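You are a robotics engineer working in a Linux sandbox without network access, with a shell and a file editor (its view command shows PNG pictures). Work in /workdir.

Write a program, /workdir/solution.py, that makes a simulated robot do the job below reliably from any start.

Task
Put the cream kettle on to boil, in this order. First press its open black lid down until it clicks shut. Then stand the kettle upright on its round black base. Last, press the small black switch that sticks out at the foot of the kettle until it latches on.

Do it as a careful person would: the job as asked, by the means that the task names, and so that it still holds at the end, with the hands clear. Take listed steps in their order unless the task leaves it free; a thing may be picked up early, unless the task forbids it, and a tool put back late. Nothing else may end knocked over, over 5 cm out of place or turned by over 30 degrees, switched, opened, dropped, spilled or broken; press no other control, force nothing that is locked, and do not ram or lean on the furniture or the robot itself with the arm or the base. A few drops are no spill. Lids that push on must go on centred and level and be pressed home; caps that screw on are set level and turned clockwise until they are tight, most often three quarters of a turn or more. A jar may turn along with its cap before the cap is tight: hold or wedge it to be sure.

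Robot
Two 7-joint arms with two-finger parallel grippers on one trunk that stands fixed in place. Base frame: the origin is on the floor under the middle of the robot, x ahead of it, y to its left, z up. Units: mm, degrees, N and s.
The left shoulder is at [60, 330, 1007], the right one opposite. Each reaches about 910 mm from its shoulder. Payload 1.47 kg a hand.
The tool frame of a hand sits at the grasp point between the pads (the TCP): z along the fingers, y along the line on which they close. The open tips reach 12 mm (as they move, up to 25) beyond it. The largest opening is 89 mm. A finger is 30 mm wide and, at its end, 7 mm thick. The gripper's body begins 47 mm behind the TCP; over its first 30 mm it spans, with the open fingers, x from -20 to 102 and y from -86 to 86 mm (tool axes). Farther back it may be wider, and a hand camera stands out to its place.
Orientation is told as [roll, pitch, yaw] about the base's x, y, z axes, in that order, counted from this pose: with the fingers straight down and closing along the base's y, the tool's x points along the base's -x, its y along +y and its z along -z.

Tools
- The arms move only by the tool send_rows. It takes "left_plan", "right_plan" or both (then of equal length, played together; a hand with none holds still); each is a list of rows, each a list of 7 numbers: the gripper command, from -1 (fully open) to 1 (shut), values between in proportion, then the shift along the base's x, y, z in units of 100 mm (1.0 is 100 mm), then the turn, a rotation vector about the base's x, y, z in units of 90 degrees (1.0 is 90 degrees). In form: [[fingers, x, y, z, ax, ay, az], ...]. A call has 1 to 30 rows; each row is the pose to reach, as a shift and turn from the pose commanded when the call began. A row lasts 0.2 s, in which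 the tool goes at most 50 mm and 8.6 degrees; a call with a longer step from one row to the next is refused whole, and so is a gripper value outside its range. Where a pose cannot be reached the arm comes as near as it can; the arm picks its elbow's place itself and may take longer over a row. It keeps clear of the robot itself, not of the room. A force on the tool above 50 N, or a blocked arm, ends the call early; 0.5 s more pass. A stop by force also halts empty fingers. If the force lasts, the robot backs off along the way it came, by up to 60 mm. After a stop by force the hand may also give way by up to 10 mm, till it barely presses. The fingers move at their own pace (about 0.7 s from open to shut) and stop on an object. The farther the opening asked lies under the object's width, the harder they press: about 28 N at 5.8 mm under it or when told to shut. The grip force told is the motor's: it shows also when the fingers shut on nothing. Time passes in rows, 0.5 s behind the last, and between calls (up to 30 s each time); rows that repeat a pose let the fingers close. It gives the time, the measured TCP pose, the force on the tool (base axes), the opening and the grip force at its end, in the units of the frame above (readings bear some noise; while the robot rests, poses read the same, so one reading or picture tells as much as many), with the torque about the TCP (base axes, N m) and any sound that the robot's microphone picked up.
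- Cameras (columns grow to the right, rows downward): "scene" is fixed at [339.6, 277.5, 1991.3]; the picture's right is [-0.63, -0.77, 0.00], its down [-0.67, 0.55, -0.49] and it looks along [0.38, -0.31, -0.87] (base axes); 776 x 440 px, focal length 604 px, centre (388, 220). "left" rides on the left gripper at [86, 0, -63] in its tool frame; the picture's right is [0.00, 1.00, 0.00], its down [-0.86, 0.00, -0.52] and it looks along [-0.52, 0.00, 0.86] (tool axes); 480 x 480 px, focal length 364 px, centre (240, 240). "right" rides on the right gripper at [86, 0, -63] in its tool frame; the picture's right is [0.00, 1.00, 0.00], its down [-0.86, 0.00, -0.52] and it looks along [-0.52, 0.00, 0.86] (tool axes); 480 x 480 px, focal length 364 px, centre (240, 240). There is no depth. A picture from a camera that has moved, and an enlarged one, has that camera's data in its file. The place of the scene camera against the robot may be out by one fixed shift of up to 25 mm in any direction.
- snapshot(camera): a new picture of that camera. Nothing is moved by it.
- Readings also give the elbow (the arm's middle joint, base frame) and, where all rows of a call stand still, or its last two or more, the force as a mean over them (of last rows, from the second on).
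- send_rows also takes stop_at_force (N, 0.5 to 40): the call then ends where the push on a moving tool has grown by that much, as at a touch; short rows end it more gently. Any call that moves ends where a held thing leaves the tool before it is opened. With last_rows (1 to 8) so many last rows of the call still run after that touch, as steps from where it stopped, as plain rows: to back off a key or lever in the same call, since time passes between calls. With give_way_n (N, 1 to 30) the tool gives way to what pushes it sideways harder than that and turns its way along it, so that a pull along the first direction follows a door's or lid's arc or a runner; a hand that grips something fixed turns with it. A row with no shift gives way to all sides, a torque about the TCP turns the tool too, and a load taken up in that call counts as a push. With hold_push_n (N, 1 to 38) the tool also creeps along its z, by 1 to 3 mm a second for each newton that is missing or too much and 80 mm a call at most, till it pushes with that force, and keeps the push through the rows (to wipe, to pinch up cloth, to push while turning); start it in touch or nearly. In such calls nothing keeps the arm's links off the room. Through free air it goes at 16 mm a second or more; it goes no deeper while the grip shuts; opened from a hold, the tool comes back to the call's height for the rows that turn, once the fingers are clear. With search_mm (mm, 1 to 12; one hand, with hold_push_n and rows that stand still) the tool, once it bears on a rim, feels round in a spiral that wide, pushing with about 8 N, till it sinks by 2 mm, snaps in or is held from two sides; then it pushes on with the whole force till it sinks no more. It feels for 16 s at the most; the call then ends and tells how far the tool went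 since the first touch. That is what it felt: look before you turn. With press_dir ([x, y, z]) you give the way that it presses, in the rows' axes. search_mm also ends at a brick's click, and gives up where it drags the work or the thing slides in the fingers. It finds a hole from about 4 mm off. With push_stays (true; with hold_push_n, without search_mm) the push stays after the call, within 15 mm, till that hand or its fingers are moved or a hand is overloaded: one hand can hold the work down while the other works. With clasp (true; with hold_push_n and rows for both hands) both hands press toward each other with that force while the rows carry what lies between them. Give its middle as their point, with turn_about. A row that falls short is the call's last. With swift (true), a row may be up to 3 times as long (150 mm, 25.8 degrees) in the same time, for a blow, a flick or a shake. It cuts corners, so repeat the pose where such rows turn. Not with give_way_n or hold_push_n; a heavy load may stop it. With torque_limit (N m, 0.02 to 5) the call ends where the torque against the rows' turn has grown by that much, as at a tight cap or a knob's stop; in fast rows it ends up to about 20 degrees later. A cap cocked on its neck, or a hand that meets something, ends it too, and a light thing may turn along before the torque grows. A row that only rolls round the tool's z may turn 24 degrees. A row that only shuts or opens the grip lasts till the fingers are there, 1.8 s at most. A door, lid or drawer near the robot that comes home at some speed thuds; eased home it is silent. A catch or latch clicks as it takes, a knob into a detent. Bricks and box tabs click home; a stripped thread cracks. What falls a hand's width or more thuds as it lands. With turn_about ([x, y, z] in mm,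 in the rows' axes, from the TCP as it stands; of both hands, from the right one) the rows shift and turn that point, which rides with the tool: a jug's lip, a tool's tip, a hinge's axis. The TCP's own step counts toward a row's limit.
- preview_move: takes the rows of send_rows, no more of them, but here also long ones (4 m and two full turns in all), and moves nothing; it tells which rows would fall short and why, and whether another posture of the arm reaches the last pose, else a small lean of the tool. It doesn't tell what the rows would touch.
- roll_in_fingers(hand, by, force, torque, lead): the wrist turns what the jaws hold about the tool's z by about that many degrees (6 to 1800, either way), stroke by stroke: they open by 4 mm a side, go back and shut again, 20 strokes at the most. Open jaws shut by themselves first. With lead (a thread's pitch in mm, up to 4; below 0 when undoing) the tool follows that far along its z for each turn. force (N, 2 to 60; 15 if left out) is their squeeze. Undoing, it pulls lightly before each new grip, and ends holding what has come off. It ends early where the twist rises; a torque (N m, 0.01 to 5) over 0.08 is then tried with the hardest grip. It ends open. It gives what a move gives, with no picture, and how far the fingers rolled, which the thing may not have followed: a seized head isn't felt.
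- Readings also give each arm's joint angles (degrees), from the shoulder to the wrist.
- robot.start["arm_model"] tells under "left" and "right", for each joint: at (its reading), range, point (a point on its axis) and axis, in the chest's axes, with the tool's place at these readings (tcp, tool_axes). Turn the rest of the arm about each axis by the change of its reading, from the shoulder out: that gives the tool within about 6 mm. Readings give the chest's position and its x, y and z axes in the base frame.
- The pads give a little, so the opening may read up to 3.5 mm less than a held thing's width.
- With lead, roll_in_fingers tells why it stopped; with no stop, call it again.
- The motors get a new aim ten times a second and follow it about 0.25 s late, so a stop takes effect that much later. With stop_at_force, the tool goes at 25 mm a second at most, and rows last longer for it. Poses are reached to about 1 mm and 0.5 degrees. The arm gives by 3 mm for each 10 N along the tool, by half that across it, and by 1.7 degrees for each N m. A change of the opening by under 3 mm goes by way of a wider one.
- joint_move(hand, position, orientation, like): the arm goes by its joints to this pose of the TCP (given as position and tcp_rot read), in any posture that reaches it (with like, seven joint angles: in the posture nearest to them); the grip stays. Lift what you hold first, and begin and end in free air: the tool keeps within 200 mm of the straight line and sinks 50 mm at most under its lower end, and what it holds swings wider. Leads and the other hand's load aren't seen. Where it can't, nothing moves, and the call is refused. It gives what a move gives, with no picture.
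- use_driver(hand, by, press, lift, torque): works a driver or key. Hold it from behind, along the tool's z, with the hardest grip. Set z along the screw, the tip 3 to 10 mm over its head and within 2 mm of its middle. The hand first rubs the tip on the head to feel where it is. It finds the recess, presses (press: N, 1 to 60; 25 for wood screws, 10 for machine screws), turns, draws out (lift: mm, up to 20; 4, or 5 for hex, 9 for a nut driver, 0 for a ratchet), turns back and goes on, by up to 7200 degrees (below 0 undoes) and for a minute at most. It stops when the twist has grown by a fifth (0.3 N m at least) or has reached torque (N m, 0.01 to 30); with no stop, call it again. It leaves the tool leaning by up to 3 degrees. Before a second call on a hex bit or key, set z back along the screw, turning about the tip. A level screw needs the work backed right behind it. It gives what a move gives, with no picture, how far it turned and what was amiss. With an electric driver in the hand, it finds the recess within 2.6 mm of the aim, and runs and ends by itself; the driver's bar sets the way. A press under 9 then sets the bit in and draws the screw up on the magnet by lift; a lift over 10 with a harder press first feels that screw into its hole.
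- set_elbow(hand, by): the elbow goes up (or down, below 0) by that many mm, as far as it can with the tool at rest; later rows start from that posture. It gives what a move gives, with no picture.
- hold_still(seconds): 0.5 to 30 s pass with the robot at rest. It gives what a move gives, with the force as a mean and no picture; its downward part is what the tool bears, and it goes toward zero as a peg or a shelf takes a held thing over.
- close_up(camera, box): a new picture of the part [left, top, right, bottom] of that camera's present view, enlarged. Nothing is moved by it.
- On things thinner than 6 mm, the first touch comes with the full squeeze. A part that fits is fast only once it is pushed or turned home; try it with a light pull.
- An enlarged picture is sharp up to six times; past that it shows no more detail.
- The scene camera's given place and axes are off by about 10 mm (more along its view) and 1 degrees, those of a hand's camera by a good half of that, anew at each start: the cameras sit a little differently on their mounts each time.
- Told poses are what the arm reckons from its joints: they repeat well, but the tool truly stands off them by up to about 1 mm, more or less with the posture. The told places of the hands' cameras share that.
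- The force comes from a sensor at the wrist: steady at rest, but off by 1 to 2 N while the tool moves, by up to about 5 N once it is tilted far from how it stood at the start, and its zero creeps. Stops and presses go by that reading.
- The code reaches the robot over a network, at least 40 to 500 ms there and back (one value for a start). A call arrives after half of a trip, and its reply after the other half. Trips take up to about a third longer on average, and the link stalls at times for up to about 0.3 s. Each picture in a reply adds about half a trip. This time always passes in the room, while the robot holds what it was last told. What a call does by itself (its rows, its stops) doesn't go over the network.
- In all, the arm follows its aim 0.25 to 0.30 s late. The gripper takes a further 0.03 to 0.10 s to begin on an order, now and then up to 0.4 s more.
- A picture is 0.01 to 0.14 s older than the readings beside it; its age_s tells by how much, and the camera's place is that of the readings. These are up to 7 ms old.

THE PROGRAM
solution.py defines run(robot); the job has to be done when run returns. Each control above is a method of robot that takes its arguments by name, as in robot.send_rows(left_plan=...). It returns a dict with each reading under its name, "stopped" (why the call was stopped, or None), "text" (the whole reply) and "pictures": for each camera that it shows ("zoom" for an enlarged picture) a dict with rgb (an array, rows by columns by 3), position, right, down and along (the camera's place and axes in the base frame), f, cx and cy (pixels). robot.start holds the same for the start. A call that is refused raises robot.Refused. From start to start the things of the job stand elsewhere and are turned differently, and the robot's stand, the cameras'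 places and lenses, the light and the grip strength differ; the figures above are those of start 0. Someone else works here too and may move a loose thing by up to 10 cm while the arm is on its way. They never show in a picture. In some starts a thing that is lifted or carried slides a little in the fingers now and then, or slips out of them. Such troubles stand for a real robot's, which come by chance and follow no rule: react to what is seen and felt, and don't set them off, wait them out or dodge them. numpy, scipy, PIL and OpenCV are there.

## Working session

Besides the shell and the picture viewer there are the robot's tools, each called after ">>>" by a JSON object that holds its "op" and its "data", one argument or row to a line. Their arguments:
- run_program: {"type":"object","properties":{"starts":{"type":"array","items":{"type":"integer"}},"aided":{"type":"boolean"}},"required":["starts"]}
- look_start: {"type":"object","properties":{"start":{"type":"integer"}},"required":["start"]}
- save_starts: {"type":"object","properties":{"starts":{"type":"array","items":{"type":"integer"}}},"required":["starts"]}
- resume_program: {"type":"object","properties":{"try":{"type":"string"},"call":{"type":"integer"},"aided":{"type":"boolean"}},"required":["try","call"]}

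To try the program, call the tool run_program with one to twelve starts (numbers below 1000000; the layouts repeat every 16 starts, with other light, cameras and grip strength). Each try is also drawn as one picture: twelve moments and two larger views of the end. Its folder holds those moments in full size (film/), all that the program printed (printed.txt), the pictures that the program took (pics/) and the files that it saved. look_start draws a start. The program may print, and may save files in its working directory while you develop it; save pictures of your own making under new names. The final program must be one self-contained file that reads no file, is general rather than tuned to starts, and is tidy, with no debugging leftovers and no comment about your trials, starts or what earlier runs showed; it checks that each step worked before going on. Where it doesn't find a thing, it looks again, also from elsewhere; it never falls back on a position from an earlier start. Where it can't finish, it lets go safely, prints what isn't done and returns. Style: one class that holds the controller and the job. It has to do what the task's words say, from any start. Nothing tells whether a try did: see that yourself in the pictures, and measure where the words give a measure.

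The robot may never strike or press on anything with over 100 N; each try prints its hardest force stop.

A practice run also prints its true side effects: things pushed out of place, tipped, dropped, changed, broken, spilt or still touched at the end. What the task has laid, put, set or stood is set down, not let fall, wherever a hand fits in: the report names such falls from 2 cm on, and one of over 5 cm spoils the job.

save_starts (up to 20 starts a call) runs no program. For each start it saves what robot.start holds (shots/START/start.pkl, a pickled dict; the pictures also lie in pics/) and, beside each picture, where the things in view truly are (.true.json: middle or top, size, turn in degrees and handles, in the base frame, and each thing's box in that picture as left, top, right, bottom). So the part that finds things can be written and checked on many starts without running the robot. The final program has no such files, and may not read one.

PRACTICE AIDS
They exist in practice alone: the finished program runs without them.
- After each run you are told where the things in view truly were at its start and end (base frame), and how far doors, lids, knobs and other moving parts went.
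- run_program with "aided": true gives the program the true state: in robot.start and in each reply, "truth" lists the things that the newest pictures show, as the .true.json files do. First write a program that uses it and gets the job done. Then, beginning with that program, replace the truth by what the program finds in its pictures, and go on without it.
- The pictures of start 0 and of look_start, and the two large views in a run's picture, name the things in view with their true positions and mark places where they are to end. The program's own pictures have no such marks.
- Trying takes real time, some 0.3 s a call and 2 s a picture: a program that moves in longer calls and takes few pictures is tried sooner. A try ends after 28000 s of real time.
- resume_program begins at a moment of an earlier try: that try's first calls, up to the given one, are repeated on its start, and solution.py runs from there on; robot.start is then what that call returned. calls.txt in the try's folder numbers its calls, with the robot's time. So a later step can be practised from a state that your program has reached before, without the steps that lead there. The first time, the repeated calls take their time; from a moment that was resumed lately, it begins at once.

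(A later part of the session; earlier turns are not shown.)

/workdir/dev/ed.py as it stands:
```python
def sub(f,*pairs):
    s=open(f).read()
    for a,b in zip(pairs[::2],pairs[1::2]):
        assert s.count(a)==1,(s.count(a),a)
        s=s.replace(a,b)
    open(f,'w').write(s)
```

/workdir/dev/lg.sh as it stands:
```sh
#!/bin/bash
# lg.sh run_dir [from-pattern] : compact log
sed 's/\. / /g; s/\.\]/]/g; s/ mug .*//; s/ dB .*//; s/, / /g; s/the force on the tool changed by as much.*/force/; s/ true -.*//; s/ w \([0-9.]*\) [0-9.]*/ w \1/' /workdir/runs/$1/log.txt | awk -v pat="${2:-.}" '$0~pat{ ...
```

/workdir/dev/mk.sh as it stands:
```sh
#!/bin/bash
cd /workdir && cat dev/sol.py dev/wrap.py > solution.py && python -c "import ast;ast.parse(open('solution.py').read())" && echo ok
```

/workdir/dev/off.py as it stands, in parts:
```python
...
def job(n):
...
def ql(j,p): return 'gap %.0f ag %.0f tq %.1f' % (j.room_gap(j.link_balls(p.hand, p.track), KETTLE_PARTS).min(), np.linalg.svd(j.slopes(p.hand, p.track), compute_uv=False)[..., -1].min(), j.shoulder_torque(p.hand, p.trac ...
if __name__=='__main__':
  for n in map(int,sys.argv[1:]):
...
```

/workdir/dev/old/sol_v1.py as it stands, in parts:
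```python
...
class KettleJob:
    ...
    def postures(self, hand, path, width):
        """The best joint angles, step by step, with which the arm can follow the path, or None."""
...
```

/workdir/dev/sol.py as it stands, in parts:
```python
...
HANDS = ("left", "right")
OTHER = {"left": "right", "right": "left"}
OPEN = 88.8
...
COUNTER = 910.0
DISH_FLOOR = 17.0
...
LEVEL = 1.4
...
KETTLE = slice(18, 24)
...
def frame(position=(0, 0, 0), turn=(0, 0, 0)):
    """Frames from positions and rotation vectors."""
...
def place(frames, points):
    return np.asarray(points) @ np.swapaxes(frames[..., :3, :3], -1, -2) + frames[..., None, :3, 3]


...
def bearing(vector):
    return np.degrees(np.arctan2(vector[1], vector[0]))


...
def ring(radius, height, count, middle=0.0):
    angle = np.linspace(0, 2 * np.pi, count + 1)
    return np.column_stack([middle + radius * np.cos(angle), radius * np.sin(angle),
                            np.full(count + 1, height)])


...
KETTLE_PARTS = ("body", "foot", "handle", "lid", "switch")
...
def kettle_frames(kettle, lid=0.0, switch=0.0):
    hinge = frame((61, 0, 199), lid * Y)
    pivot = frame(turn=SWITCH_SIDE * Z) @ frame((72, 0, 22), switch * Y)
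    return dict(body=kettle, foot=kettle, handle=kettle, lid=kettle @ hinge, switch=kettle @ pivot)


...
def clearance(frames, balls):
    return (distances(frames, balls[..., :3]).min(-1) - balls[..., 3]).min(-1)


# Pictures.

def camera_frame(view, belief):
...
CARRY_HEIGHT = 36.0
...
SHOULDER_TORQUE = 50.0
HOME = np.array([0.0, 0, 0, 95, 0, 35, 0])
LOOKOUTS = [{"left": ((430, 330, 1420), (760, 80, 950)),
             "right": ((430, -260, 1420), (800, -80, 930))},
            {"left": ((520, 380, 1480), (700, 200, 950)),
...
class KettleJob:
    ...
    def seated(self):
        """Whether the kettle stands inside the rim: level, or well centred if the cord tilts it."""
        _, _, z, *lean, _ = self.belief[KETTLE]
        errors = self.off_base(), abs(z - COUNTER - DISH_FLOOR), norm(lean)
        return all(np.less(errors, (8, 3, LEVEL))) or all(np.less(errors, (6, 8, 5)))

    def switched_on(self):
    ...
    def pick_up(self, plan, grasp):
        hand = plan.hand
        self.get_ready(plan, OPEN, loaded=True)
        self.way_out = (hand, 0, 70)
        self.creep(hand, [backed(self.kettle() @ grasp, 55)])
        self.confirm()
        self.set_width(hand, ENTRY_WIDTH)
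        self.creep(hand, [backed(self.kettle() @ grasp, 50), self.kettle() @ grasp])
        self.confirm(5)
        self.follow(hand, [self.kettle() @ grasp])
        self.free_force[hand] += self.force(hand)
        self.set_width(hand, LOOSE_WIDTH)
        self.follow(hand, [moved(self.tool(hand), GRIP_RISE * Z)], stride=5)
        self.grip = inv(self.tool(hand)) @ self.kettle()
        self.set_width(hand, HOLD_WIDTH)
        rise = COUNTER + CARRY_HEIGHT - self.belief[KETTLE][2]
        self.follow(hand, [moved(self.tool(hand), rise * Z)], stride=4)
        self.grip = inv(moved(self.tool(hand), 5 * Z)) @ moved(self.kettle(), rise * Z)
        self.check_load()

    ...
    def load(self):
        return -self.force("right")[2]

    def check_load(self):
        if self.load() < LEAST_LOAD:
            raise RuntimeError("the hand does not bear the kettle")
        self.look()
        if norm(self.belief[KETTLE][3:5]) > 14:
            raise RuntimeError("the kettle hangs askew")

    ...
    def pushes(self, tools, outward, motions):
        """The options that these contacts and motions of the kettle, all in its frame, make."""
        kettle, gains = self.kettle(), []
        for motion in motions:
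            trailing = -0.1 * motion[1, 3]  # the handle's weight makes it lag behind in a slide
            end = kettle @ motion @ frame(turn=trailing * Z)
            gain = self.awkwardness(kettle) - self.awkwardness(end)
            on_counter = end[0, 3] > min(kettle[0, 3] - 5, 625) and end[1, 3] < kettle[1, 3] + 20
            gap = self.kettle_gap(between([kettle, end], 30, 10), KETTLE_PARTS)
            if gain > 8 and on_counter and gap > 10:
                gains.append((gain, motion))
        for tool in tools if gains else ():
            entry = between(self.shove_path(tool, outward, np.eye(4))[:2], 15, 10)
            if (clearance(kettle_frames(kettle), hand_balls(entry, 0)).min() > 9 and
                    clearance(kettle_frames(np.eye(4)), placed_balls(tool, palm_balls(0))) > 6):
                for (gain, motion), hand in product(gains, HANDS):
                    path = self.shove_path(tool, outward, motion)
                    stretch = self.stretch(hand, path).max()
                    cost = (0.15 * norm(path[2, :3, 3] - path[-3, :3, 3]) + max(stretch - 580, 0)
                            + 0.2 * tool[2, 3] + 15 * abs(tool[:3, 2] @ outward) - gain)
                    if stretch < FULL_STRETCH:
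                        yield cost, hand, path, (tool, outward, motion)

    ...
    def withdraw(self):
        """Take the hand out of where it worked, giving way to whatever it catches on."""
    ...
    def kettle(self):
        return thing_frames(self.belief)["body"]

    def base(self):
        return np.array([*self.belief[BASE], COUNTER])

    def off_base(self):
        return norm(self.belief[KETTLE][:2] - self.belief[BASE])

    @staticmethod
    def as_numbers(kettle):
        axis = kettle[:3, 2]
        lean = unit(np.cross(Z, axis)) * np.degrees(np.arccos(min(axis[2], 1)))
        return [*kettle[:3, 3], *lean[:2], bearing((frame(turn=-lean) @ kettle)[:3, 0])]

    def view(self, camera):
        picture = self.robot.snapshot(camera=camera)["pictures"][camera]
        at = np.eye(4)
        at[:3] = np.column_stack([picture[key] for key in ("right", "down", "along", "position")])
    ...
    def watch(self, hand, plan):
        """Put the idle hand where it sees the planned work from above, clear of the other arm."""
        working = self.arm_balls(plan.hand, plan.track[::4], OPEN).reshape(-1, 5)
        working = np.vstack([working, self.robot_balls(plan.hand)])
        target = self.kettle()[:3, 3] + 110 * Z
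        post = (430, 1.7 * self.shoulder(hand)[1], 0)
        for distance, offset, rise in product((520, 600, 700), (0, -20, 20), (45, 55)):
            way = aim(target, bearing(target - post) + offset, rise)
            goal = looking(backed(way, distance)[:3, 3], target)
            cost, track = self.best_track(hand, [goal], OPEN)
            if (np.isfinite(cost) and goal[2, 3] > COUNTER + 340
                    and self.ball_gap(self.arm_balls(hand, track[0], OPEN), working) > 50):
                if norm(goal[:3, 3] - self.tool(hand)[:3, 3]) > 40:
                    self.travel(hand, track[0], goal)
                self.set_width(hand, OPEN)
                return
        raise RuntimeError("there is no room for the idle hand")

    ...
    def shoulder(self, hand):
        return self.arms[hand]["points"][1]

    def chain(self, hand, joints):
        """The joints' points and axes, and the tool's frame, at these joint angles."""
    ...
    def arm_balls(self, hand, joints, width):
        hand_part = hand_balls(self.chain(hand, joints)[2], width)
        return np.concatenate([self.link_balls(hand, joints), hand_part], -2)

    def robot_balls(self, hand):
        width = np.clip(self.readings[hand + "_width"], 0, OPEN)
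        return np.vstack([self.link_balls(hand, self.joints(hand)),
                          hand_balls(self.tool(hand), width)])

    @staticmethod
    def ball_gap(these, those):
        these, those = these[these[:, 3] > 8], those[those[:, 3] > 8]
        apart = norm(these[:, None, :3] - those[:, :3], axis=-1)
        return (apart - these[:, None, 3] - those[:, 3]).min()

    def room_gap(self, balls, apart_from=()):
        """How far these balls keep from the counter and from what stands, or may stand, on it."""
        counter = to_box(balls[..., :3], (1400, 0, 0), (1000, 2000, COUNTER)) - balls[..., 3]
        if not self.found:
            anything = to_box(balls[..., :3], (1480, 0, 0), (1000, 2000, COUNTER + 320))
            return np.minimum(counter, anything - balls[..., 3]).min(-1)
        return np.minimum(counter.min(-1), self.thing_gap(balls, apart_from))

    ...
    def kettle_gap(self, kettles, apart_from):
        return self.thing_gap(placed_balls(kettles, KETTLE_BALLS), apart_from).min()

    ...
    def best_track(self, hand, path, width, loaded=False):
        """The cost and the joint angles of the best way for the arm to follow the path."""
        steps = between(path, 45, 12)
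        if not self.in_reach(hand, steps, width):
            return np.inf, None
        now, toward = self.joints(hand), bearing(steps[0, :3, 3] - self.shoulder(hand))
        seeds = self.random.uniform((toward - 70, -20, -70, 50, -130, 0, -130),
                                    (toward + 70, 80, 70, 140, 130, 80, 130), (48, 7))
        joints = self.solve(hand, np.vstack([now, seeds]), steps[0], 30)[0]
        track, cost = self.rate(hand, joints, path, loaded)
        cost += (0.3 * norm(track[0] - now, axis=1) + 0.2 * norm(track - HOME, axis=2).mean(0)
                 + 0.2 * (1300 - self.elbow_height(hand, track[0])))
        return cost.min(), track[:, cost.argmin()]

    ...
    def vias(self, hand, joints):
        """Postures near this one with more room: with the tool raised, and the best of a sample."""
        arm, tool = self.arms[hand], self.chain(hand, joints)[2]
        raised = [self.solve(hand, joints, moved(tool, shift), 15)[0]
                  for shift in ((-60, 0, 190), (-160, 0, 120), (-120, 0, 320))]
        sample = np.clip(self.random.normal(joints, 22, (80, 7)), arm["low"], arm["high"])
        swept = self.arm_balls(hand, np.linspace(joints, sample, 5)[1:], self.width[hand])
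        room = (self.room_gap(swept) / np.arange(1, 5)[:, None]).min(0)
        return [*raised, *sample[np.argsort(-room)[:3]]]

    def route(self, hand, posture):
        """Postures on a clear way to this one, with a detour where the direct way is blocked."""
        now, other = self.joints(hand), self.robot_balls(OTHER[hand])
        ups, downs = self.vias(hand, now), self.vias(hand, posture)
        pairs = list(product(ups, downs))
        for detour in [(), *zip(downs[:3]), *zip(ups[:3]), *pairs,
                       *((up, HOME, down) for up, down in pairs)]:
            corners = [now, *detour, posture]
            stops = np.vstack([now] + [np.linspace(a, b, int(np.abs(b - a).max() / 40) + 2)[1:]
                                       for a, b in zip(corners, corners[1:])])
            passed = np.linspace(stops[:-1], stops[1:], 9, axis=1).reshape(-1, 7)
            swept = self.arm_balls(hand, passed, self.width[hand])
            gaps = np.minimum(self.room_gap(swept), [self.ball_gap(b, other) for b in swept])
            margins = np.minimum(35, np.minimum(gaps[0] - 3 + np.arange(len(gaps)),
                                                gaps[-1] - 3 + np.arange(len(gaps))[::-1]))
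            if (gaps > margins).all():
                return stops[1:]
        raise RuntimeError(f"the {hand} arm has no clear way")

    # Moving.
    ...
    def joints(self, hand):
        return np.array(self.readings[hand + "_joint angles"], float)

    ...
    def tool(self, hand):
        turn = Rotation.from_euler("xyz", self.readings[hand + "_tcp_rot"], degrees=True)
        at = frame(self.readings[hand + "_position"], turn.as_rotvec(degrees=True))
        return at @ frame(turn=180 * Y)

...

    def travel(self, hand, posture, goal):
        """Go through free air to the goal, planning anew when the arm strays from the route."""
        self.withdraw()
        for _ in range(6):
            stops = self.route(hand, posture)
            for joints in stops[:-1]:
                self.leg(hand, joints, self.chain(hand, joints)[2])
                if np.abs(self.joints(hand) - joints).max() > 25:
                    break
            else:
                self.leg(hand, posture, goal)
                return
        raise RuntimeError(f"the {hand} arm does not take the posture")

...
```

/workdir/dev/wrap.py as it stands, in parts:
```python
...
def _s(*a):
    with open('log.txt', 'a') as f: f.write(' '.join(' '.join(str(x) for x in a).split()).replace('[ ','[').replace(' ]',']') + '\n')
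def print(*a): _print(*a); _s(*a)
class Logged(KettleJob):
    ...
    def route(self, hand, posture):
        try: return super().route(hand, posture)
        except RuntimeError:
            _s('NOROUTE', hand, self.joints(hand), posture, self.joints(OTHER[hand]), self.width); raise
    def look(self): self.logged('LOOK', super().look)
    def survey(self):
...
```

```bash
cd /workdir/dev; ./lg.sh 043_start7062 "PLAN bring" 200 | head -16; echo; ./lg.sh 043_start19004 "at 33" 130 | grep -v "withdraw" | head -60
```

```text
PLAN bring_to_base left [738 232 910 0 -0 -90] [-57 -44 48 139 82 52 -30] [-98 -79 79 79 45 68 94] gap 76 agil 74 tq 35.1
27 trim_elbow l t 79.8 [539 261 1082] F [0.3 0.1 -0.2] w 0.0 gap 194 agil 121 tq 2.0 -11.50038235726447
LOOK 3 K [737.9 232.2 910.2 -0 0 -159.8] [-0.5 2.4] off 319.7 ag 0.96 0.97 0.85 0.93 0.85 fits 1 err [0.4 -0.5 -0.1 0.1 0.3 0]
31 shove l t 87.2 [602 232 1024] F [0.3 0.4 -0.2] w 0.0
LOOK 4 K [737.8 232.2 910 -0 0 -159.7] [-0.5 0] off 319.9 ag 0.96 0.97 0.82 0.00 0.87 fits 1 err [0.4 -0.5 -0.3 0.1 0.3 0.1]
35 shove l t 97.9 [706 104 1024] F [-1.9 -1.0 1.6] w 0.0
36 shove l t 99.3 [691 105 1024] F [0.1 1.2 0.0] w 0.0
37 withdraw l t 103.7 [642 56 1082] F [-0.1 0.8 0.0] w 0.0
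LOOK 5 K [766.4 207.1 910.1 0 0 -107.7] [-0 0.6] off 284.0 ag 0.81 0.93 0.88 0.35 0.92 fits 1 err [-0.1 0.5 0.2 0 -0.1 0.4]
PLAN bring_to_base right [-75 23 -16] [101 58 -79 99 10 14 94] [59 57 -64 85 9 6 88] gap 66 agil 96 tq 39.8
NOROUTE left [-94.4 -76.2 75.6 75.8 41.1 74.5 96.2] [-55.9 -9.6 12.2 103.9 78 89.4 -94.5] [19.8 12.8 -7.3 68.2 59.2 63.8 -65.7] {'left': 0 'right': 88.8}
Setback: the left arm has no clear way
LOOK 6 K [766.3 207 910.1 0 0 -107.7] [-0 0.6] off 284.0 ag 0.96 0.95 0.88 0.95 0.90 fits 1 err [-0.2 0.4 0.2 0 -0.1 0.4]
PLAN bring_to_base right [-75 23 -9] [15 28 40 93 -97 57 147] [-5 41 28 76 -102 31 138] gap 63 agil 65 tq 45.0
NOROUTE left [-94.4 -76.2 75.6 75.8 41.1 74.5 96.2] [-46.7 -9.4 4.2 104 76.8 88 -94.2] [19.8 12.8 -7.3 68.2 59.2 63.8 -65.7] {'left': 0 'right': 88.8}
Setback: the left arm has no clear way

at 33.35199984730548
102 glide r t 191.2 [855 -299 1090] F [0.9 -1.2 -14.3] w 57.6 gap 108 agil 81 tq 40.9
FAULT lose
103 set_width r t 193.0 [856 -299 1091] F [0.9 -0.7 -10.1] w 88.8 gap 109 agil 81 tq 41.0
LOOK 15 K [915.8 -250 950 -1.9 17 -158.3] [-1 1.6] off 70.5 ag 0.87 0.50 0.90 0.71 0.92 fits 2 err [2.3 -1.8 0.2 -0.2 -0.7 -0.3]
Setback: the kettle hangs askew
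107 glide r t 198.0 [856 -300 1115] F [1.4 -1.0 -12.0] w 87.6 gap 128 agil 78 tq 41.5
108 glide r t 205.4 [755 -311 1094] F [1.3 -0.4 -1.1] w 88.8 gap 80 agil 123 tq 24.3
109 set_width r t 207.1 [755 -311 1094] F [1.2 -0.3 -1.1] w 68.0
LOOK 16 K [889.5 -277.8 927.9 8.5 -11.3 -173.1] [-0.3 2.6] off 113.1 ag 0.91 0.93 0.89 0.79 0.90 fits 7 err [0.1 -1.3 0.1 0 0.1 0.
113 put_down r t 230.3 [745 -311 1041] F [1.1 -0.2 -1.1] w 68.0 ['stopped in row 14 (right hand): force
114 set_width r t 231.8 [745 -312 1041] F [1.1 -0.3 -1.2] w 80.0
LOOK 17 K [888.3 -277.6 927.6 7.7 -11.7 -172.7] [-0 2.4] off 113.5 ag 0.92 0.95 0.84 0.78 0.90 fits 1 err [0.3 -1.3 -0.3 0 -0.1 -0
PLAN bring_to_base right [-75 23 -34] [75 82 -99 84 29 60 119] [44 76 -79 62 34 27 85] gap 69 agil 63 tq 45.0
127 set_width r t 258.8 [703 -229 1047] F [0.7 -1.2 -0.3] w 88.8
LOOK 18 K [888.7 -277.3 928.4 7.5 -11.5 -172.7] [-0.4 1.6] off 114.1 ag 0.93 0.93 0.85 0.89 0.86 fits 1 err [0.6 -1 0.6 -0.2 0 -0.
131 pick_up r t 263.7 [728 -270 1025] F [0.6 -1.4 -0.2] w 88.8
LOOK 19 K [888.4 -277.3 928.4 7.4 -11.5 -172.7] [-0.4 2.4] off 114.2 ag 0.94 0.93 0.85 0.90 0.90 fits 1 err [0.4 -0.9 0.5 -0.3 0.1
135 set_width r t 267.2 [728 -270 1026] F [0.7 -1.5 0.0] w 80.0
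136 pick_up r t 270.4 [752 -315 1003] F [0.7 -1.3 -0.2] w 80.0
LOOK 20 K [888.3 -277.3 928.1 7.5 -11.4 -172.8] [-0.4 2.8] off 114.2 ag 0.93 0.86 0.85 0.90 0.89 fits 1 err [0.3 -0.9 0.2 -0.2 0.1
140 pick_up r t 273.4 [752 -315 1003] F [0.7 -1.0 0.0] w 80.0
141 set_width r t 275.0 [751 -315 1002] F [0.7 -1.3 -0.3] w 68.0
142 pick_up r t 276.4 [751 -315 1014] F [0.6 -1.3 -0.6] w 68.0
143 set_width r t 278.7 [751 -315 1014] F [1.7 -0.8 -2.4] w 58.4 gap 85 agil 94 tq 33.8
144 pick_up r t 281.0 [752 -315 1033] F [0.8 -0.9 -6.0] w 56.4 gap 98 agil 93 tq 34.0
Setback: the hand does not bear the kettle
145 put_down r t 282.0 [751 -314 1031] F [-0.3 0.6 -1.0] w 56.4 gap 94 agil 93 tq 33.9
146 set_width r t 283.6 [751 -315 1029] F [2.0 -2.1 -3.7] w 68.8
LOOK 21 K [870.5 -347 920.9 4.4 -7 154.3] [-0.3 3.6] off 178.2 ag 0.91 0.56 0.90 0.90 0.92 fits 4 err [-0.2 -0.2 0.5 0.1 0.2 -0.1]
150 put_down r t 299.3 [751 -311 1025] F [-0.9 0.3 1.0] w 66.4 ['stopped in row 3 (right hand): force
151 set_width r t 300.9 [750 -313 1023] F [1.3 -1.3 -5.2] w 80.0
Setback while recovering: the right hand is caught
LOOK 22 K [848.8 -332.5 912.9 0.4 -1.7 156.5] [-0.4 -43.3] off 180.5 ag 0.82 0.65 0.90 0.23 0.90 fits 2 err [0.5 -0.2 1.2 0.1 -0.1
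PLAN none
PLAN none
PLAN none
Setback: no hand can get at the handle
Setback while recovering: the right hand is caught
LOOK 23 K [837.9 -322.1 910.7 0.2 -0.1 159.8] [-0.4 2.6] off 180.8 ag 0.92 0.73 0.90 0.91 0.91 fits 1 err [-0.5 -0.2 0.5 0.2 0.2 -
PLAN none
PLAN none
PLAN none
Setback: no hand can get at the handle
Setback while recovering: the right hand is caught
LOOK 24 K [824.4 -313 910.8 0.2 -0.1 158.4] [-0.4 2.9] off 185.5 ag 0.92 0.67 0.89 0.90 0.92 fits 1 err [-0.2 0.3 0.6 0.2 0.1 -0.2
PLAN none
PLAN bring_to_base right [824 -313 911 0 -0 -132] [95 67 -103 112 63 42 47] [32 34 -68 95 83 80 -58] gap 118 agil 81 tq 31.0
Setback: the right hand is caught
Setback while recovering: the right hand is caught
LOOK 25 K [812.1 -307.8 910.6 0.1 -0.1 153.6] [-0.3 2.7] off 192.3 ag 0.91 0.61 0.89 0.89 0.91 fits 1 err [-0.4 0 0.4 0.1 0.2 -0.2
PLAN none
PLAN bring_to_base right [812 -308 911 0 -0 -136] [-44 13 74 108 -68 55 88] [-83 71 98 107 -50 45 -26] gap 109 agil 56 tq 26.0
Setback: the right hand is caught
Setback while recovering: the right hand is caught
LOOK 26 K [794.6 -293.6 910.1 0 -0 147.9] [-0.1 2.7] off 200.0 ag 0.88 0.59 0.88 0.70 0.92 fits 1 err [-0.5 0.4 -0.2 0.2 0.2 -0.1]
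PLAN none
PLAN bring_to_base right [795 -294 910 0 -0 -142] [-32 21 72 101 -74 70 95] [-87 67 98 117 -56 37 -13] gap 118 agil 59 tq 27.9
234 set_width r t 400.9 [692 -234 1026] F [-1.0 -1.0 -1.4] w 26.8
jm 236 r off 10 elbow 18 from [79 72 -112 81 22 72 104] want [55 52 -77 80 6 80 108] got [59 52 -87 75 11 80 108] ['stopped (right
```

View /workdir/runs/043_start7062/film/11_132s.png

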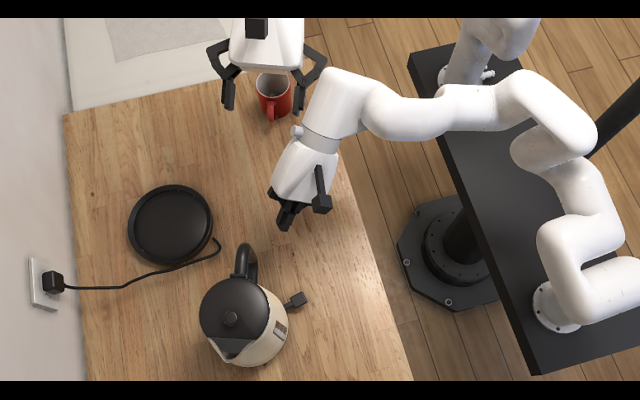

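```bash
cd /workdir/dev; cat > t.py <<'E'
from off import *
np.set_printoptions(suppress=True,precision=0,linewidth=200)
j=job(6); v,b,a,l=pickle.load(open('../runs/043_start7062/look_05.pkl','rb')); j.belief=a
def put(h,q,w):
    q=np.array(q,float); t=j.chain(h,q)[2]; j.readings[h+'_joint angles']=q; j.readings[h+'_position']=t[:3,3]; j.readings[h+'_width']=w; j.width[h]=w
    j.readings[h+'_tcp_rot']=Rotation.from_matrix((t@frame(turn=180*Y))[:3,:3]).as_euler('xyz',degrees=True)
put('left',[-94.4,-76.2,75.6,75.8,41.1,74.5,96.2],0); put('right',[19.8,12.8,-7.3,68.2,59.2,63.8,-65.7],88.8)
goal=np.array([-55.9,-9.6,12.2,103.9,78,89.4,-94.5])
if __name__=='__main__':
    sw=j.arm_balls('left',np.linspace(j.joints('left'),goal,16),0); o=j.robot_balls('right')
    print(j.room_gap(sw)); print(np.array([j.ball_gap(x,o) for x in sw]))
    t=time.time()
    try: print(j.route('left',goal))
    except RuntimeError as e: print(e)
    print(time.time()-t)
E
python t.py; grep -c NOROUTE ../runs/03[4-9]*/log.txt ../runs/04*/log.txt | grep -v ":0"
```

```text
[ 62.  89. 123. 160. 191. 216. 238. 257. 272. 283. 291. 291. 291. 291. 291. 291.]
[ 18. -39. -29.  12.  65.  95. 126. 164. 205. 246. 286. 326. 364. 400. 436. 470.]
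the left arm has no clear way
2.419750452041626
../runs/041_start1008/log.txt:1
../runs/043_start7062/log.txt:4
```

```bash
cd /workdir/dev; cat > e.py <<'E'
from ed import sub
sub('sol.py',
'''        these, those = these[these[:, 3] > 8], those[those[:, 3] > 8]
        apart = norm(these[:, None, :3] - those[:, :3], axis=-1)
        return (apart - these[:, None, 3] - those[:, 3]).min()
''','''        these, those = these[..., these.reshape(-1, *these.shape[-2:])[0, :, 3] > 8, None, :], those[those[:, 3] > 8]
        apart = norm(these[..., :3] - those[:, :3], axis=-1)
        return (apart - these[..., 3] - those[:, 3]).min((-2, -1))
''')
s=open('sol.py').read()
a=s.index('    @staticmethod\n    def ball_gap'); b=s.index('    def room_gap')
s=s[:a]+'''    def travel_gap(self, hand, postures):
        """How far the arm keeps from the room and from the other arm in these postures."""
        balls = self.arm_balls(hand, postures, self.width[hand])
        return np.minimum(self.room_gap(balls), ball_gap(balls, self.robot_balls(OTHER[hand])))

'''+s[b:]
open('sol.py','w').write(s)
sub('sol.py',
'''# Pictures.
''','''def ball_gap(these, those):
    """The gap between each of these sets of balls and the larger ones of those."""
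    these, those = these[..., None, :], those[those[:, 3] > 8]
    apart = norm(these[..., :3] - those[:, :3], axis=-1)
    return (apart - these[..., 3] - those[:, 3]).min((-2, -1))


# Pictures.
''',
'and self.ball_gap(self.arm_balls(hand, track[0], OPEN), working) > 50','and ball_gap(self.arm_balls(hand, track[0], OPEN), working) > 50',
'''        swept = self.arm_balls(hand, np.linspace(joints, sample, 5)[1:], self.width[hand])
        room = (self.room_gap(swept) / np.arange(1, 5)[:, None]).min(0)
''','''        gaps = self.travel_gap(hand, np.linspace(joints, sample, 5)[1:])
        room = (gaps / np.arange(1, 5)[:, None]).min(0)
''',
'''        """Postures on a clear way to this one, with a detour where the direct way is blocked."""
        now, other = self.joints(hand), self.robot_balls(OTHER[hand])
''','''        """Postures on a clear way to this one, by a detour if need be; none if it is blocked."""
        now = self.joints(hand)
''',
'''            swept = self.arm_balls(hand, passed, self.width[hand])
            gaps = np.minimum(self.room_gap(swept), [self.ball_gap(b, other) for b in swept])
''','''            gaps = self.travel_gap(hand, passed)
''',
'''                return stops[1:]
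        raise RuntimeError(f"the {hand} arm has no clear way")
''','''                return list(stops[1:])
        return []
''',
'''    def travel(self, hand, posture, goal):
        """Go through free air to the goal, planning anew when the arm strays from the route."""
        self.withdraw()
        for _ in range(6):
            stops = self.route(hand, posture)
            for joints''','''    def travel(self, hand, posture, goal, has_right_of_way=True):
        """Go through free air to the goal, planning anew when the arm strays from the route."""
        self.withdraw()
        if clearance(kettle_frames(self.kettle()), self.robot_balls(hand)) < 2 and self.sure:
            self.way_out = (hand, 0, 60)
            raise RuntimeError(f"the {hand} hand is not clear of the kettle")
        for _ in range(6):
            stops = self.route(hand, posture)
            if not stops and has_right_of_way:
                other = OTHER[hand]
                self.travel(other, PARKED[other], self.chain(other, PARKED[other])[2], False)
                stops = self.route(hand, posture)
            if not stops:
                raise RuntimeError(f"the {hand} arm has no clear way")
            for joints''',
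'HOME = np.array([0.0, 0, 0, 95, 0, 35, 0])\n','''HOME = np.array([0.0, 0, 0, 95, 0, 35, 0])
PARKED = {"left": HOME + (35, -15, 0, 0, 0, 25, 0), "right": HOME + (-35, -15, 0, 0, 0, 25, 0)}
''',
'all(np.less(errors, (6, 8, 5)))','all(np.less(errors, (8, 8, 5)))')
sub('wrap.py','''        try: return super().route(hand, posture)
        except RuntimeError:
            _s('NOROUTE', hand, self.joints(hand), posture, self.joints(OTHER[hand]), self.width); raise
''','''        r = super().route(hand, posture)
        if not r: _s('NOROUTE', hand, self.joints(hand), posture, self.joints(OTHER[hand]), self.width)
        return r
''')
E
python e.py; cat > t2.py <<'E'
from t import *
for i in range(4):
    t=time.time(); r=j.route('left',goal); print(len(r),round(time.time()-t,1),r[:1])
for h in HANDS: P=j.chain(h,PARKED[h]); print(P[2][:3,3],P[2][:3,2]*100,P[0][3], j.arm_balls(h,PARKED[h],88)[:,:3].min(0), j.arm_balls(h,PARKED[h],88)[:,:3].max(0))
print(j.route('right',PARKED['right'])); put('right',PARKED['right'],88.8); print(len(j.route('left',goal)))
E
python t2.py
```

```text
7 2.8 [array([-115.,  -64.,   69.,   82.,   13.,   93.,  123.])]
7 1.4 [array([-121.,  -66.,   64.,   88.,   45.,   81.,   90.])]
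9 2.0 [array([-105.,  -88.,   64.,   91.,   31.,   69.,  118.])]
7 1.5 [array([-103.,  -55.,   64.,   97.,   48.,   80.,   88.])]
[ 483.   34. 1299.] [ 53. -37. -77.] [  40.  344. 1304.] [  40.  -13. 1007.] [ 539.  344. 1500.]
[ 482. -626. 1299.] [ 53. -37. -77.] [  39. -316. 1304.] [  39. -673. 1007.] [ 522. -316. 1500.]
[array([ 25.,  -8.,  -5.,  74.,  47.,  67., -48.]), array([ -5., -11.,  -3.,  84.,  24.,  64., -24.]), array([-35., -15.,   0.,  95.,   0.,  60.,   0.])]
5
```

```bash
cd /workdir/dev; cat > e.py <<'E'
from ed import sub
sub('sol.py',
'PARKED = {"left": HOME + (35, -15, 0, 0, 0, 25, 0), "right": HOME + (-35, -15, 0, 0, 0, 25, 0)}\n','PARKED = np.array([-35.0, -15, 0, 95, 0, 60, 0])\n',
'''                other = OTHER[hand]
                self.travel(other, PARKED[other], self.chain(other, PARKED[other])[2], False)
''','''                self.travel(OTHER[hand], PARKED, self.chain(OTHER[hand], PARKED)[2], False)
''',
'''        """Whether the kettle stands inside the rim: level, or well centred if the cord tilts it."""
        _, _, z, *lean, _ = self.belief[KETTLE]
        errors = self.off_base(), abs(z - COUNTER - DISH_FLOOR), norm(lean)
        return all(np.less(errors, (8, 3, LEVEL))) or all(np.less(errors, (8, 8, 5)))
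''','''        """Whether the kettle stands inside the rim, as level as a cord across the dish allows."""
        _, _, z, *lean, _ = self.belief[KETTLE]
        return self.off_base() < 7.5 and abs(z - COUNTER - DISH_FLOOR) < 8 and norm(lean) < 5
''',
'''        now, toward = self.joints(hand), bearing(steps[0, :3, 3] - self.shoulder(hand))
''','''        now, sense = self.joints(hand), np.sign(self.arms[hand]["axes"][0, 2])
        toward = sense * bearing(steps[0, :3, 3] - self.shoulder(hand))
''',
'''        rise = COUNTER + CARRY_HEIGHT - self.belief[KETTLE][2]
''','''        rise = COUNTER + CARRY_HEIGHT - place(self.kettle(), ring(77, 0, 24))[:, 2].min()
''',
'''        if norm(self.belief[KETTLE][3:5]) > 14:''','''        if norm(self.belief[KETTLE][3:5]) > 19:''',
'''        kettle, gains = self.kettle(), []
''','''        kettle, gains = self.kettle(), []
        margin = min(self.kettle_gap(kettle, KETTLE_PARTS) - 1, 10)
''','if gain > 8 and on_counter and gap > 10:','if gain > 8 and on_counter and gap > margin:')
E
python e.py; python -c "
from off import *
j=job(0); print(j.arms['left']['axes'][0],j.arms['right']['axes'][0], j.chain('left',PARKED)[2][:3,3])"; (python mc.py L 3 4 5 6 14 > o1.txt & python mc.py L 7 11 15 0 8 > o2.txt; wait); cat o1.txt o2.txt
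```

```text
[ 0.  0. -1.] [0. 0. 1.] [ 482.46109372  625.82036249 1299.17850915]
3 [739 99 174] r(z114 h180 p40 r0) [739 99 -116] OK 5s
4 [760 250 -26] l [682 172 -16] l [630 142 -11] l(z175 h-15 p55 r0) [630 142 -36] OK 7s
5 [661 -45 172] r(z114 h180 p40 r0) [661 -45 -118] OK 5s
6 [738 233 -160] l(z114 h135 p40 r1) [738 233 -90] OK 6s
14 [649 228 -28] l(z175 h-15 p55 r0) [649 228 -53] OK 3s
7 [790 120 -144] r(z113 h180 p25 r-1) [790 120 -104] OK 5s
11 [766 121 -158] r(z113 h180 p25 r0) [766 121 -103] OK 5s
15 [638 182 -174] r(z114 h180 p40 r0) [638 182 -104] OK 6s
0 [703 164 -54] OK 2s
8 [633 119 -59] OK 2s
```

```bash
cd /workdir/dev; cp sol.py old/sol_v7.py; ./mk.sh; python -c "
print([160000+1600*i+l for i,l in enumerate((6,4,14,5,11,15,2,10,12,8))])"
```

```text
ok
[160006, 161604, 163214, 164805, 166411, 168015, 169602, 171210, 172812, 174408]
```

>>> {"op": "run_program", "data": {
  "starts": [7062,161604,163214,164805,166411,168015,169602,171210,172812,174408]
}}

```text
start 7062: the program ran to its end; ended at 257 s after 123 calls; force stops 0; side effects: none; picture: runs/044_start7062/film.png
truly, at the start (base frame, mm): kettle lid middle [687.0, 214.0, 1166.0], turned to 81.8 degrees (shut 0.0, open 82.0); kettle middle [708.0, 222.0, 1008.0], turned -160.0 degrees; kettle base top [886.0, -50.0, 927.0], turned 12.0 degrees; kettle switch middle [652.0, 304.0, 932.0], turned to 0.0 degrees (shut 0.0, open 14.0)
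truly, at the end (base frame, mm): kettle lid middle [888.0, -54.0, 1125.0], turned to -0.0 degrees (shut 0.0, open 82.0); kettle middle [876.0, -79.0, 1024.0], turned -114.0 degrees; kettle switch middle [779.0, -62.0, 939.0], turned to 14.0 degrees (shut 0.0, open 14.0); kettle base middle [886.0, -50.0, 921.0], turned 12.0 degrees; mug middle [600.0, -270.0, 957.0], turned 70.0 degrees; kettle base cord middle [931.0, 54.0, 958.0]; kettle plug middle [1088.0, 60.0, 1060.0], turned -90.0 degrees
truly, parts that move: kettle lid turns from 0 (shut) to 82 (open) degrees: 81.8 at the start, -0 to 81.8 on the way, -0 at the end; kettle switch turns from 0 (shut) to 14 (open) degrees: 0 at the start, 0 to 14 on the way, 14 at the end; tap spout turns from 0 (shut) to 60 (open) degrees: 0 at the start, 0 to 0 on the way, 0 at the end
Done: the lid is shut, the kettle is on its base and switched on.

start 161604: the program ran to its end; ended at 331 s after 172 calls; force stops 0; side effects: none; picture: runs/044_start161604/film.png
truly, at the start (base frame, mm): kettle lid middle [808.0, 227.0, 1166.0], turned to 81.8 degrees (shut 0.0, open 82.0); kettle middle [788.0, 236.0, 1008.0], turned -26.0 degrees; kettle base top [942.0, -200.0, 927.0], turned -22.0 degrees; kettle switch middle [767.0, 139.0, 932.0], turned to 0.0 degrees (shut 0.0, open 14.0)
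truly, at the end (base frame, mm): kettle lid middle [942.0, -204.0, 1125.0], turned to -0.0 degrees (shut 0.0, open 82.0); kettle middle [920.0, -221.0, 1024.0], turned -142.0 degrees; kettle switch middle [842.0, -160.0, 939.0], turned to 14.0 degrees (shut 0.0, open 14.0); kettle base middle [942.0, -200.0, 921.0], turned -22.0 degrees; mug middle [600.0, -320.0, 957.0], turned 70.0 degrees; kettle base cord middle [987.0, -8.0, 935.0]; top sink unit drawer middle [725.0, -129.0, 778.0], slid to 0.0 (shut 0.0, open 475.0); kettle plug middle [1088.0, 10.0, 1060.0], turned -90.0 degrees
truly, parts that move: kettle lid turns from 0 (shut) to 82 (open) degrees: 81.8 at the start, -0 to 81.8 on the way, -0 at the end; kettle switch turns from 0 (shut) to 14 (open) degrees: 0 at the start, 0 to 14 on the way, 14 at the end; tap spout turns from 0 (shut) to 60 (open) degrees: 0 at the start, 0 to 0 on the way, 0 at the end; tap lever turns from 0 (shut) to 40 (open) degrees: 0 at the start, 0 to 0 on the way, 0 at the end; top sink unit drawer slides from 0 (shut) to 475 (open) mm: 0 at the start, 0 to 0 on the way, 0 at the end; second sink unit drawer slides from 0 (shut) to 475 (open) mm: 0 at the start, 0 to 0 on the way, 0 at the end
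Setback: the right hand touched something on its way in
Done: the lid is shut, the kettle is on its base and switched on.

start 163214: the program ran to its end; ended at 204 s after 113 calls; force stops 0; side effects: none; picture: runs/044_start163214/film.png
truly, at the start (base frame, mm): kettle lid middle [696.0, 203.0, 1166.0], turned to 81.8 degrees (shut 0.0, open 82.0); kettle middle [677.0, 213.0, 1008.0], turned -28.0 degrees; kettle base top [903.0, -108.0, 927.0], turned -67.0 degrees; kettle switch middle [652.0, 117.0, 932.0], turned to 0.0 degrees (shut 0.0, open 14.0)
truly, at the end (base frame, mm): kettle lid middle [906.0, -112.0, 1125.0], turned to -0.0 degrees (shut 0.0, open 82.0); kettle middle [894.0, -138.0, 1024.0], turned -113.0 degrees; kettle switch middle [797.0, -122.0, 939.0], turned to 14.0 degrees (shut 0.0, open 14.0); mug middle [600.0, -270.0, 957.0], turned 70.0 degrees; kettle base middle [903.0, -108.0, 921.0], turned -67.0 degrees; top sink unit drawer middle [725.0, -79.0, 778.0], slid to 0.0 (shut 0.0, open 475.0); kettle base cord middle [1023.0, 73.0, 935.0]; kettle plug middle [1088.0, 60.0, 1060.0], turned -90.0 degrees
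truly, parts that move: kettle lid turns from 0 (shut) to 82 (open) degrees: 81.8 at the start, -0 to 81.8 on the way, -0 at the end; kettle switch turns from 0 (shut) to 14 (open) degrees: 0 at the start, 0 to 14 on the way, 14 at the end; top sink unit drawer slides from 0 (shut) to 475 (open) mm: 0 at the start, 0 to 0 on the way, 0 at the end; tap spout turns from 0 (shut) to 60 (open) degrees: 0 at the start, 0 to 0 on the way, 0 at the end; second sink unit drawer slides from 0 (shut) to 475 (open) mm: 0 at the start, 0 to 0 on the way, 0 at the end
Done: the lid is shut, the kettle is on its base and switched on.

start 164805: the program ran to its end; ended at 290 s after 119 calls; force stops 0; side effects: none; picture: runs/044_start164805/film.png
truly, at the start (base frame, mm): kettle lid middle [608.0, -39.0, 1166.0], turned to 81.8 degrees (shut 0.0, open 82.0); kettle middle [630.0, -41.0, 1008.0], turned 172.0 degrees; kettle base top [967.0, -152.0, 927.0], turned -54.0 degrees; kettle switch middle [619.0, 58.0, 932.0], turned to 0.0 degrees (shut 0.0, open 14.0)
truly, at the end (base frame, mm): kettle lid middle [962.0, -157.0, 1125.0], turned to -0.0 degrees (shut 0.0, open 82.0); kettle middle [941.0, -175.0, 1024.0], turned -139.0 degrees; kettle switch middle [860.0, -118.0, 939.0], turned to 14.0 degrees (shut 0.0, open 14.0); kettle base middle [967.0, -152.0, 921.0], turned -54.0 degrees; mug middle [600.0, -270.0, 957.0], turned 70.0 degrees; kettle base cord middle [1027.0, 55.0, 935.0]; kettle plug middle [1088.0, 60.0, 1060.0], turned -90.0 degrees
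truly, parts that move: kettle lid turns from 0 (shut) to 82 (open) degrees: 81.8 at the start, -0 to 81.8 on the way, -0 at the end; kettle switch turns from 0 (shut) to 14 (open) degrees: 0 at the start, 0 to 14 on the way, 14 at the end; top sink unit drawer slides from 0 (shut) to 475 (open) mm: 0 at the start, 0 to 0 on the way, 0 at the end; second sink unit drawer slides from 0 (shut) to 475 (open) mm: 0 at the start, 0 to 0 on the way, 0 at the end
Done: the lid is shut, the kettle is on its base and switched on.

start 166411: the program ran to its end; ended at 266 s after 129 calls; force stops 0; side effects: none; picture: runs/044_start166411/film.png
truly, at the start (base frame, mm): kettle lid middle [717.0, 100.0, 1166.0], turned to 81.8 degrees (shut 0.0, open 82.0); kettle middle [737.0, 109.0, 1008.0], turned -158.0 degrees; kettle base top [967.0, -100.0, 927.0], turned 163.0 degrees; kettle switch middle [678.0, 189.0, 932.0], turned to 0.0 degrees (shut 0.0, open 14.0)
truly, at the end (base frame, mm): kettle lid middle [946.0, -104.0, 1125.0], turned to -0.0 degrees (shut 0.0, open 82.0); kettle middle [929.0, -126.0, 1024.0], turned -127.0 degrees; kettle switch middle [839.0, -86.0, 938.0], turned to 14.0 degrees (shut 0.0, open 14.0); mug middle [600.0, -220.0, 957.0], turned 70.0 degrees; kettle base middle [948.0, -100.0, 921.0], turned 167.0 degrees; top sink unit drawer middle [725.0, -29.0, 778.0], slid to 0.0 (shut 0.0, open 475.0); kettle base cord middle [1052.0, -42.0, 949.0]; kettle plug middle [1088.0, 110.0, 1060.0], turned -90.0 degrees
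truly, parts that move: kettle lid turns from 0 (shut) to 82 (open) degrees: 81.8 at the start, -0 to 81.8 on the way, -0 at the end; kettle switch turns from 0 (shut) to 14 (open) degrees: 0 at the start, 0 to 14 on the way, 14 at the end; top sink unit drawer slides from 0 (shut) to 475 (open) mm: 0 at the start, 0 to 0 on the way, 0 at the end
Done: the lid is shut, the kettle is on its base and switched on.

start 168015: the program ran to its end; ended at 284 s after 152 calls; force stops 0; side effects: none; picture: runs/044_start168015/film.png
truly, at the start (base frame, mm): kettle lid middle [585.0, 176.0, 1166.0], turned to 81.8 degrees (shut 0.0, open 82.0); kettle middle [607.0, 179.0, 1008.0], turned -174.0 degrees; kettle base top [967.0, -102.0, 927.0], turned -5.0 degrees; kettle switch middle [572.0, 273.0, 932.0], turned to 0.0 degrees (shut 0.0, open 14.0)
truly, at the end (base frame, mm): kettle lid middle [952.0, -111.0, 1125.0], turned to -0.0 degrees (shut 0.0, open 82.0); kettle middle [937.0, -134.0, 1024.0], turned -122.0 degrees; kettle switch middle [844.0, -104.0, 939.0], turned to 14.0 degrees (shut 0.0, open 14.0); mug middle [600.0, -220.0, 957.0], turned 70.0 degrees; kettle base middle [953.0, -105.0, 921.0], turned -5.0 degrees; kettle base cord middle [973.0, 76.0, 939.0]; kettle plug middle [1088.0, 110.0, 1060.0], turned -90.0 degrees
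truly, parts that move: kettle lid turns from 0 (shut) to 82 (open) degrees: 81.8 at the start, -0 to 81.8 on the way, -0 at the end; kettle switch turns from 0 (shut) to 14 (open) degrees: 0 at the start, 0 to 14 on the way, 14 at the end; top sink unit drawer slides from 0 (shut) to 475 (open) mm: 0 at the start, 0 to 0 on the way, 0 at the end; second sink unit drawer slides from 0 (shut) to 475 (open) mm: 0 at the start, 0 to 0 on the way, 0 at the end
Done: the lid is shut, the kettle is on its base and switched on.

start 169602: the program ran to its end; ended at 323 s after 164 calls; force stops 0; side effects: none; picture: runs/044_start169602/film.png
truly, at the start (base frame, mm): kettle lid middle [687.0, -29.0, 1166.0], turned to 81.8 degrees (shut 0.0, open 82.0); kettle middle [702.0, -13.0, 1008.0], turned -135.0 degrees; kettle base top [967.0, -152.0, 927.0], turned -176.0 degrees; kettle switch middle [616.0, 38.0, 932.0], turned to 0.0 degrees (shut 0.0, open 14.0)
truly, at the end (base frame, mm): kettle lid middle [963.0, -156.0, 1125.0], turned to -0.0 degrees (shut 0.0, open 82.0); kettle middle [942.0, -174.0, 1024.0], turned -139.0 degrees; kettle switch middle [862.0, -116.0, 938.0], turned to 14.0 degrees (shut 0.0, open 14.0); kettle base middle [967.0, -152.0, 921.0], turned -176.0 degrees; mug middle [600.0, -270.0, 957.0], turned 70.0 degrees; top sink unit drawer middle [725.0, -79.0, 778.0], slid to 0.0 (shut 0.0, open 475.0); kettle base cord middle [1069.0, -51.0, 939.0]; kettle plug middle [1088.0, 60.0, 1060.0], turned -90.0 degrees
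truly, parts that move: kettle lid turns from 0 (shut) to 82 (open) degrees: 81.8 at the start, -0 to 81.8 on the way, -0 at the end; kettle switch turns from 0 (shut) to 14 (open) degrees: 0 at the start, 0 to 14 on the way, 14 at the end; top sink unit drawer slides from 0 (shut) to 475 (open) mm: 0 at the start, 0 to 0 on the way, 0 at the end; second sink unit drawer slides from 0 (shut) to 475 (open) mm: 0 at the start, 0 to 0 on the way, 0 at the end
Setback: the carry was stopped
Setback: the carry was stopped
Done: the lid is shut, the kettle is on its base and switched on.

start 171210: the program ran to its end; ended at 195 s after 97 calls; force stops 0; side effects: none; picture: runs/044_start171210/film.png
truly, at the start (base frame, mm): kettle lid middle [694.0, 116.0, 1166.0], turned to 81.8 degrees (shut 0.0, open 82.0); kettle middle [705.0, 135.0, 1008.0], turned -121.0 degrees; kettle base top [911.0, -204.0, 927.0], turned -1.0 degrees; kettle switch middle [610.0, 164.0, 932.0], turned to 0.0 degrees (shut 0.0, open 14.0)
truly, at the end (base frame, mm): kettle lid middle [912.0, -212.0, 1125.0], turned to -0.0 degrees (shut 0.0, open 82.0); kettle middle [897.0, -236.0, 1024.0], turned -120.0 degrees; kettle switch middle [803.0, -208.0, 939.0], turned to 14.0 degrees (shut 0.0, open 14.0); mug middle [600.0, -270.0, 957.0], turned 70.0 degrees; kettle base middle [911.0, -204.0, 921.0], turned -1.0 degrees; kettle base cord middle [953.0, -17.0, 951.0]; kettle plug middle [1088.0, 60.0, 1060.0], turned -90.0 degrees
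truly, parts that move: kettle lid turns from 0 (shut) to 82 (open) degrees: 81.8 at the start, -0 to 81.8 on the way, -0 at the end; kettle switch turns from 0 (shut) to 14 (open) degrees: 0 at the start, 0 to 14 on the way, 14 at the end
Done: the lid is shut, the kettle is on its base and switched on.

start 172812: the program ran to its end; ended at 175 s after 97 calls; force stops 0; side effects: none; picture: runs/044_start172812/film.png
truly, at the start (base frame, mm): kettle lid middle [656.0, 15.0, 1166.0], turned to 81.8 degrees (shut 0.0, open 82.0); kettle middle [648.0, 35.0, 1008.0], turned -68.0 degrees; kettle base top [967.0, -202.0, 927.0], turned -165.0 degrees; kettle switch middle [567.0, -23.0, 932.0], turned to 0.0 degrees (shut 0.0, open 14.0)
truly, at the end (base frame, mm): kettle lid middle [966.0, -208.0, 1125.0], turned to -0.0 degrees (shut 0.0, open 82.0); kettle middle [946.0, -227.0, 1024.0], turned -136.0 degrees; kettle switch middle [863.0, -174.0, 938.0], turned to 14.0 degrees (shut 0.0, open 14.0); kettle base middle [967.0, -202.0, 921.0], turned -165.0 degrees; mug middle [600.0, -320.0, 957.0], turned 70.0 degrees; kettle plug middle [1088.0, 10.0, 1060.0], turned -90.0 degrees; kettle base cord middle [1083.0, -121.0, 944.0]
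truly, parts that move: kettle lid turns from 0 (shut) to 82 (open) degrees: 81.8 at the start, -0 to 81.8 on the way, -0 at the end; kettle switch turns from 0 (shut) to 14 (open) degrees: 0 at the start, 0 to 14 on the way, 14 at the end; top sink unit drawer slides from 0 (shut) to 475 (open) mm: 0 at the start, 0 to 0 on the way, 0 at the end
Done: the lid is shut, the kettle is on its base and switched on.

start 174408: the program ran to its end; ended at 195 s after 99 calls; force stops 0; side effects: none; picture: runs/044_start174408/film.png
truly, at the start (base frame, mm): kettle lid middle [661.0, 74.0, 1166.0], turned to 81.8 degrees (shut 0.0, open 82.0); kettle middle [649.0, 92.0, 1008.0], turned -59.0 degrees; kettle base top [908.0, -225.0, 927.0], turned -55.0 degrees; kettle switch middle [579.0, 22.0, 932.0], turned to 0.0 degrees (shut 0.0, open 14.0)
truly, at the end (base frame, mm): kettle lid middle [910.0, -231.0, 1125.0], turned to -0.0 degrees (shut 0.0, open 82.0); kettle middle [900.0, -257.0, 1024.0], turned -109.0 degrees; kettle switch middle [802.0, -247.0, 939.0], turned to 14.0 degrees (shut 0.0, open 14.0); mug middle [650.0, -270.0, 957.0], turned 70.0 degrees; kettle base middle [908.0, -225.0, 921.0], turned -55.0 degrees; kettle base cord middle [1031.0, -4.0, 938.0]
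truly, parts that move: kettle lid turns from 0 (shut) to 82 (open) degrees: 81.8 at the start, -0 to 81.8 on the way, -0 at the end; kettle switch turns from 0 (shut) to 14 (open) degrees: 0 at the start, 0 to 14 on the way, 14 at the end; top sink unit drawer slides from 0 (shut) to 475 (open) mm: 0 at the start, 0 to 0 on the way, 0 at the end; second sink unit drawer slides from 0 (shut) to 475 (open) mm: 0 at the start, 0 to 0 on the way, 0 at the end
Done: the lid is shut, the kettle is on its base and switched on.
```

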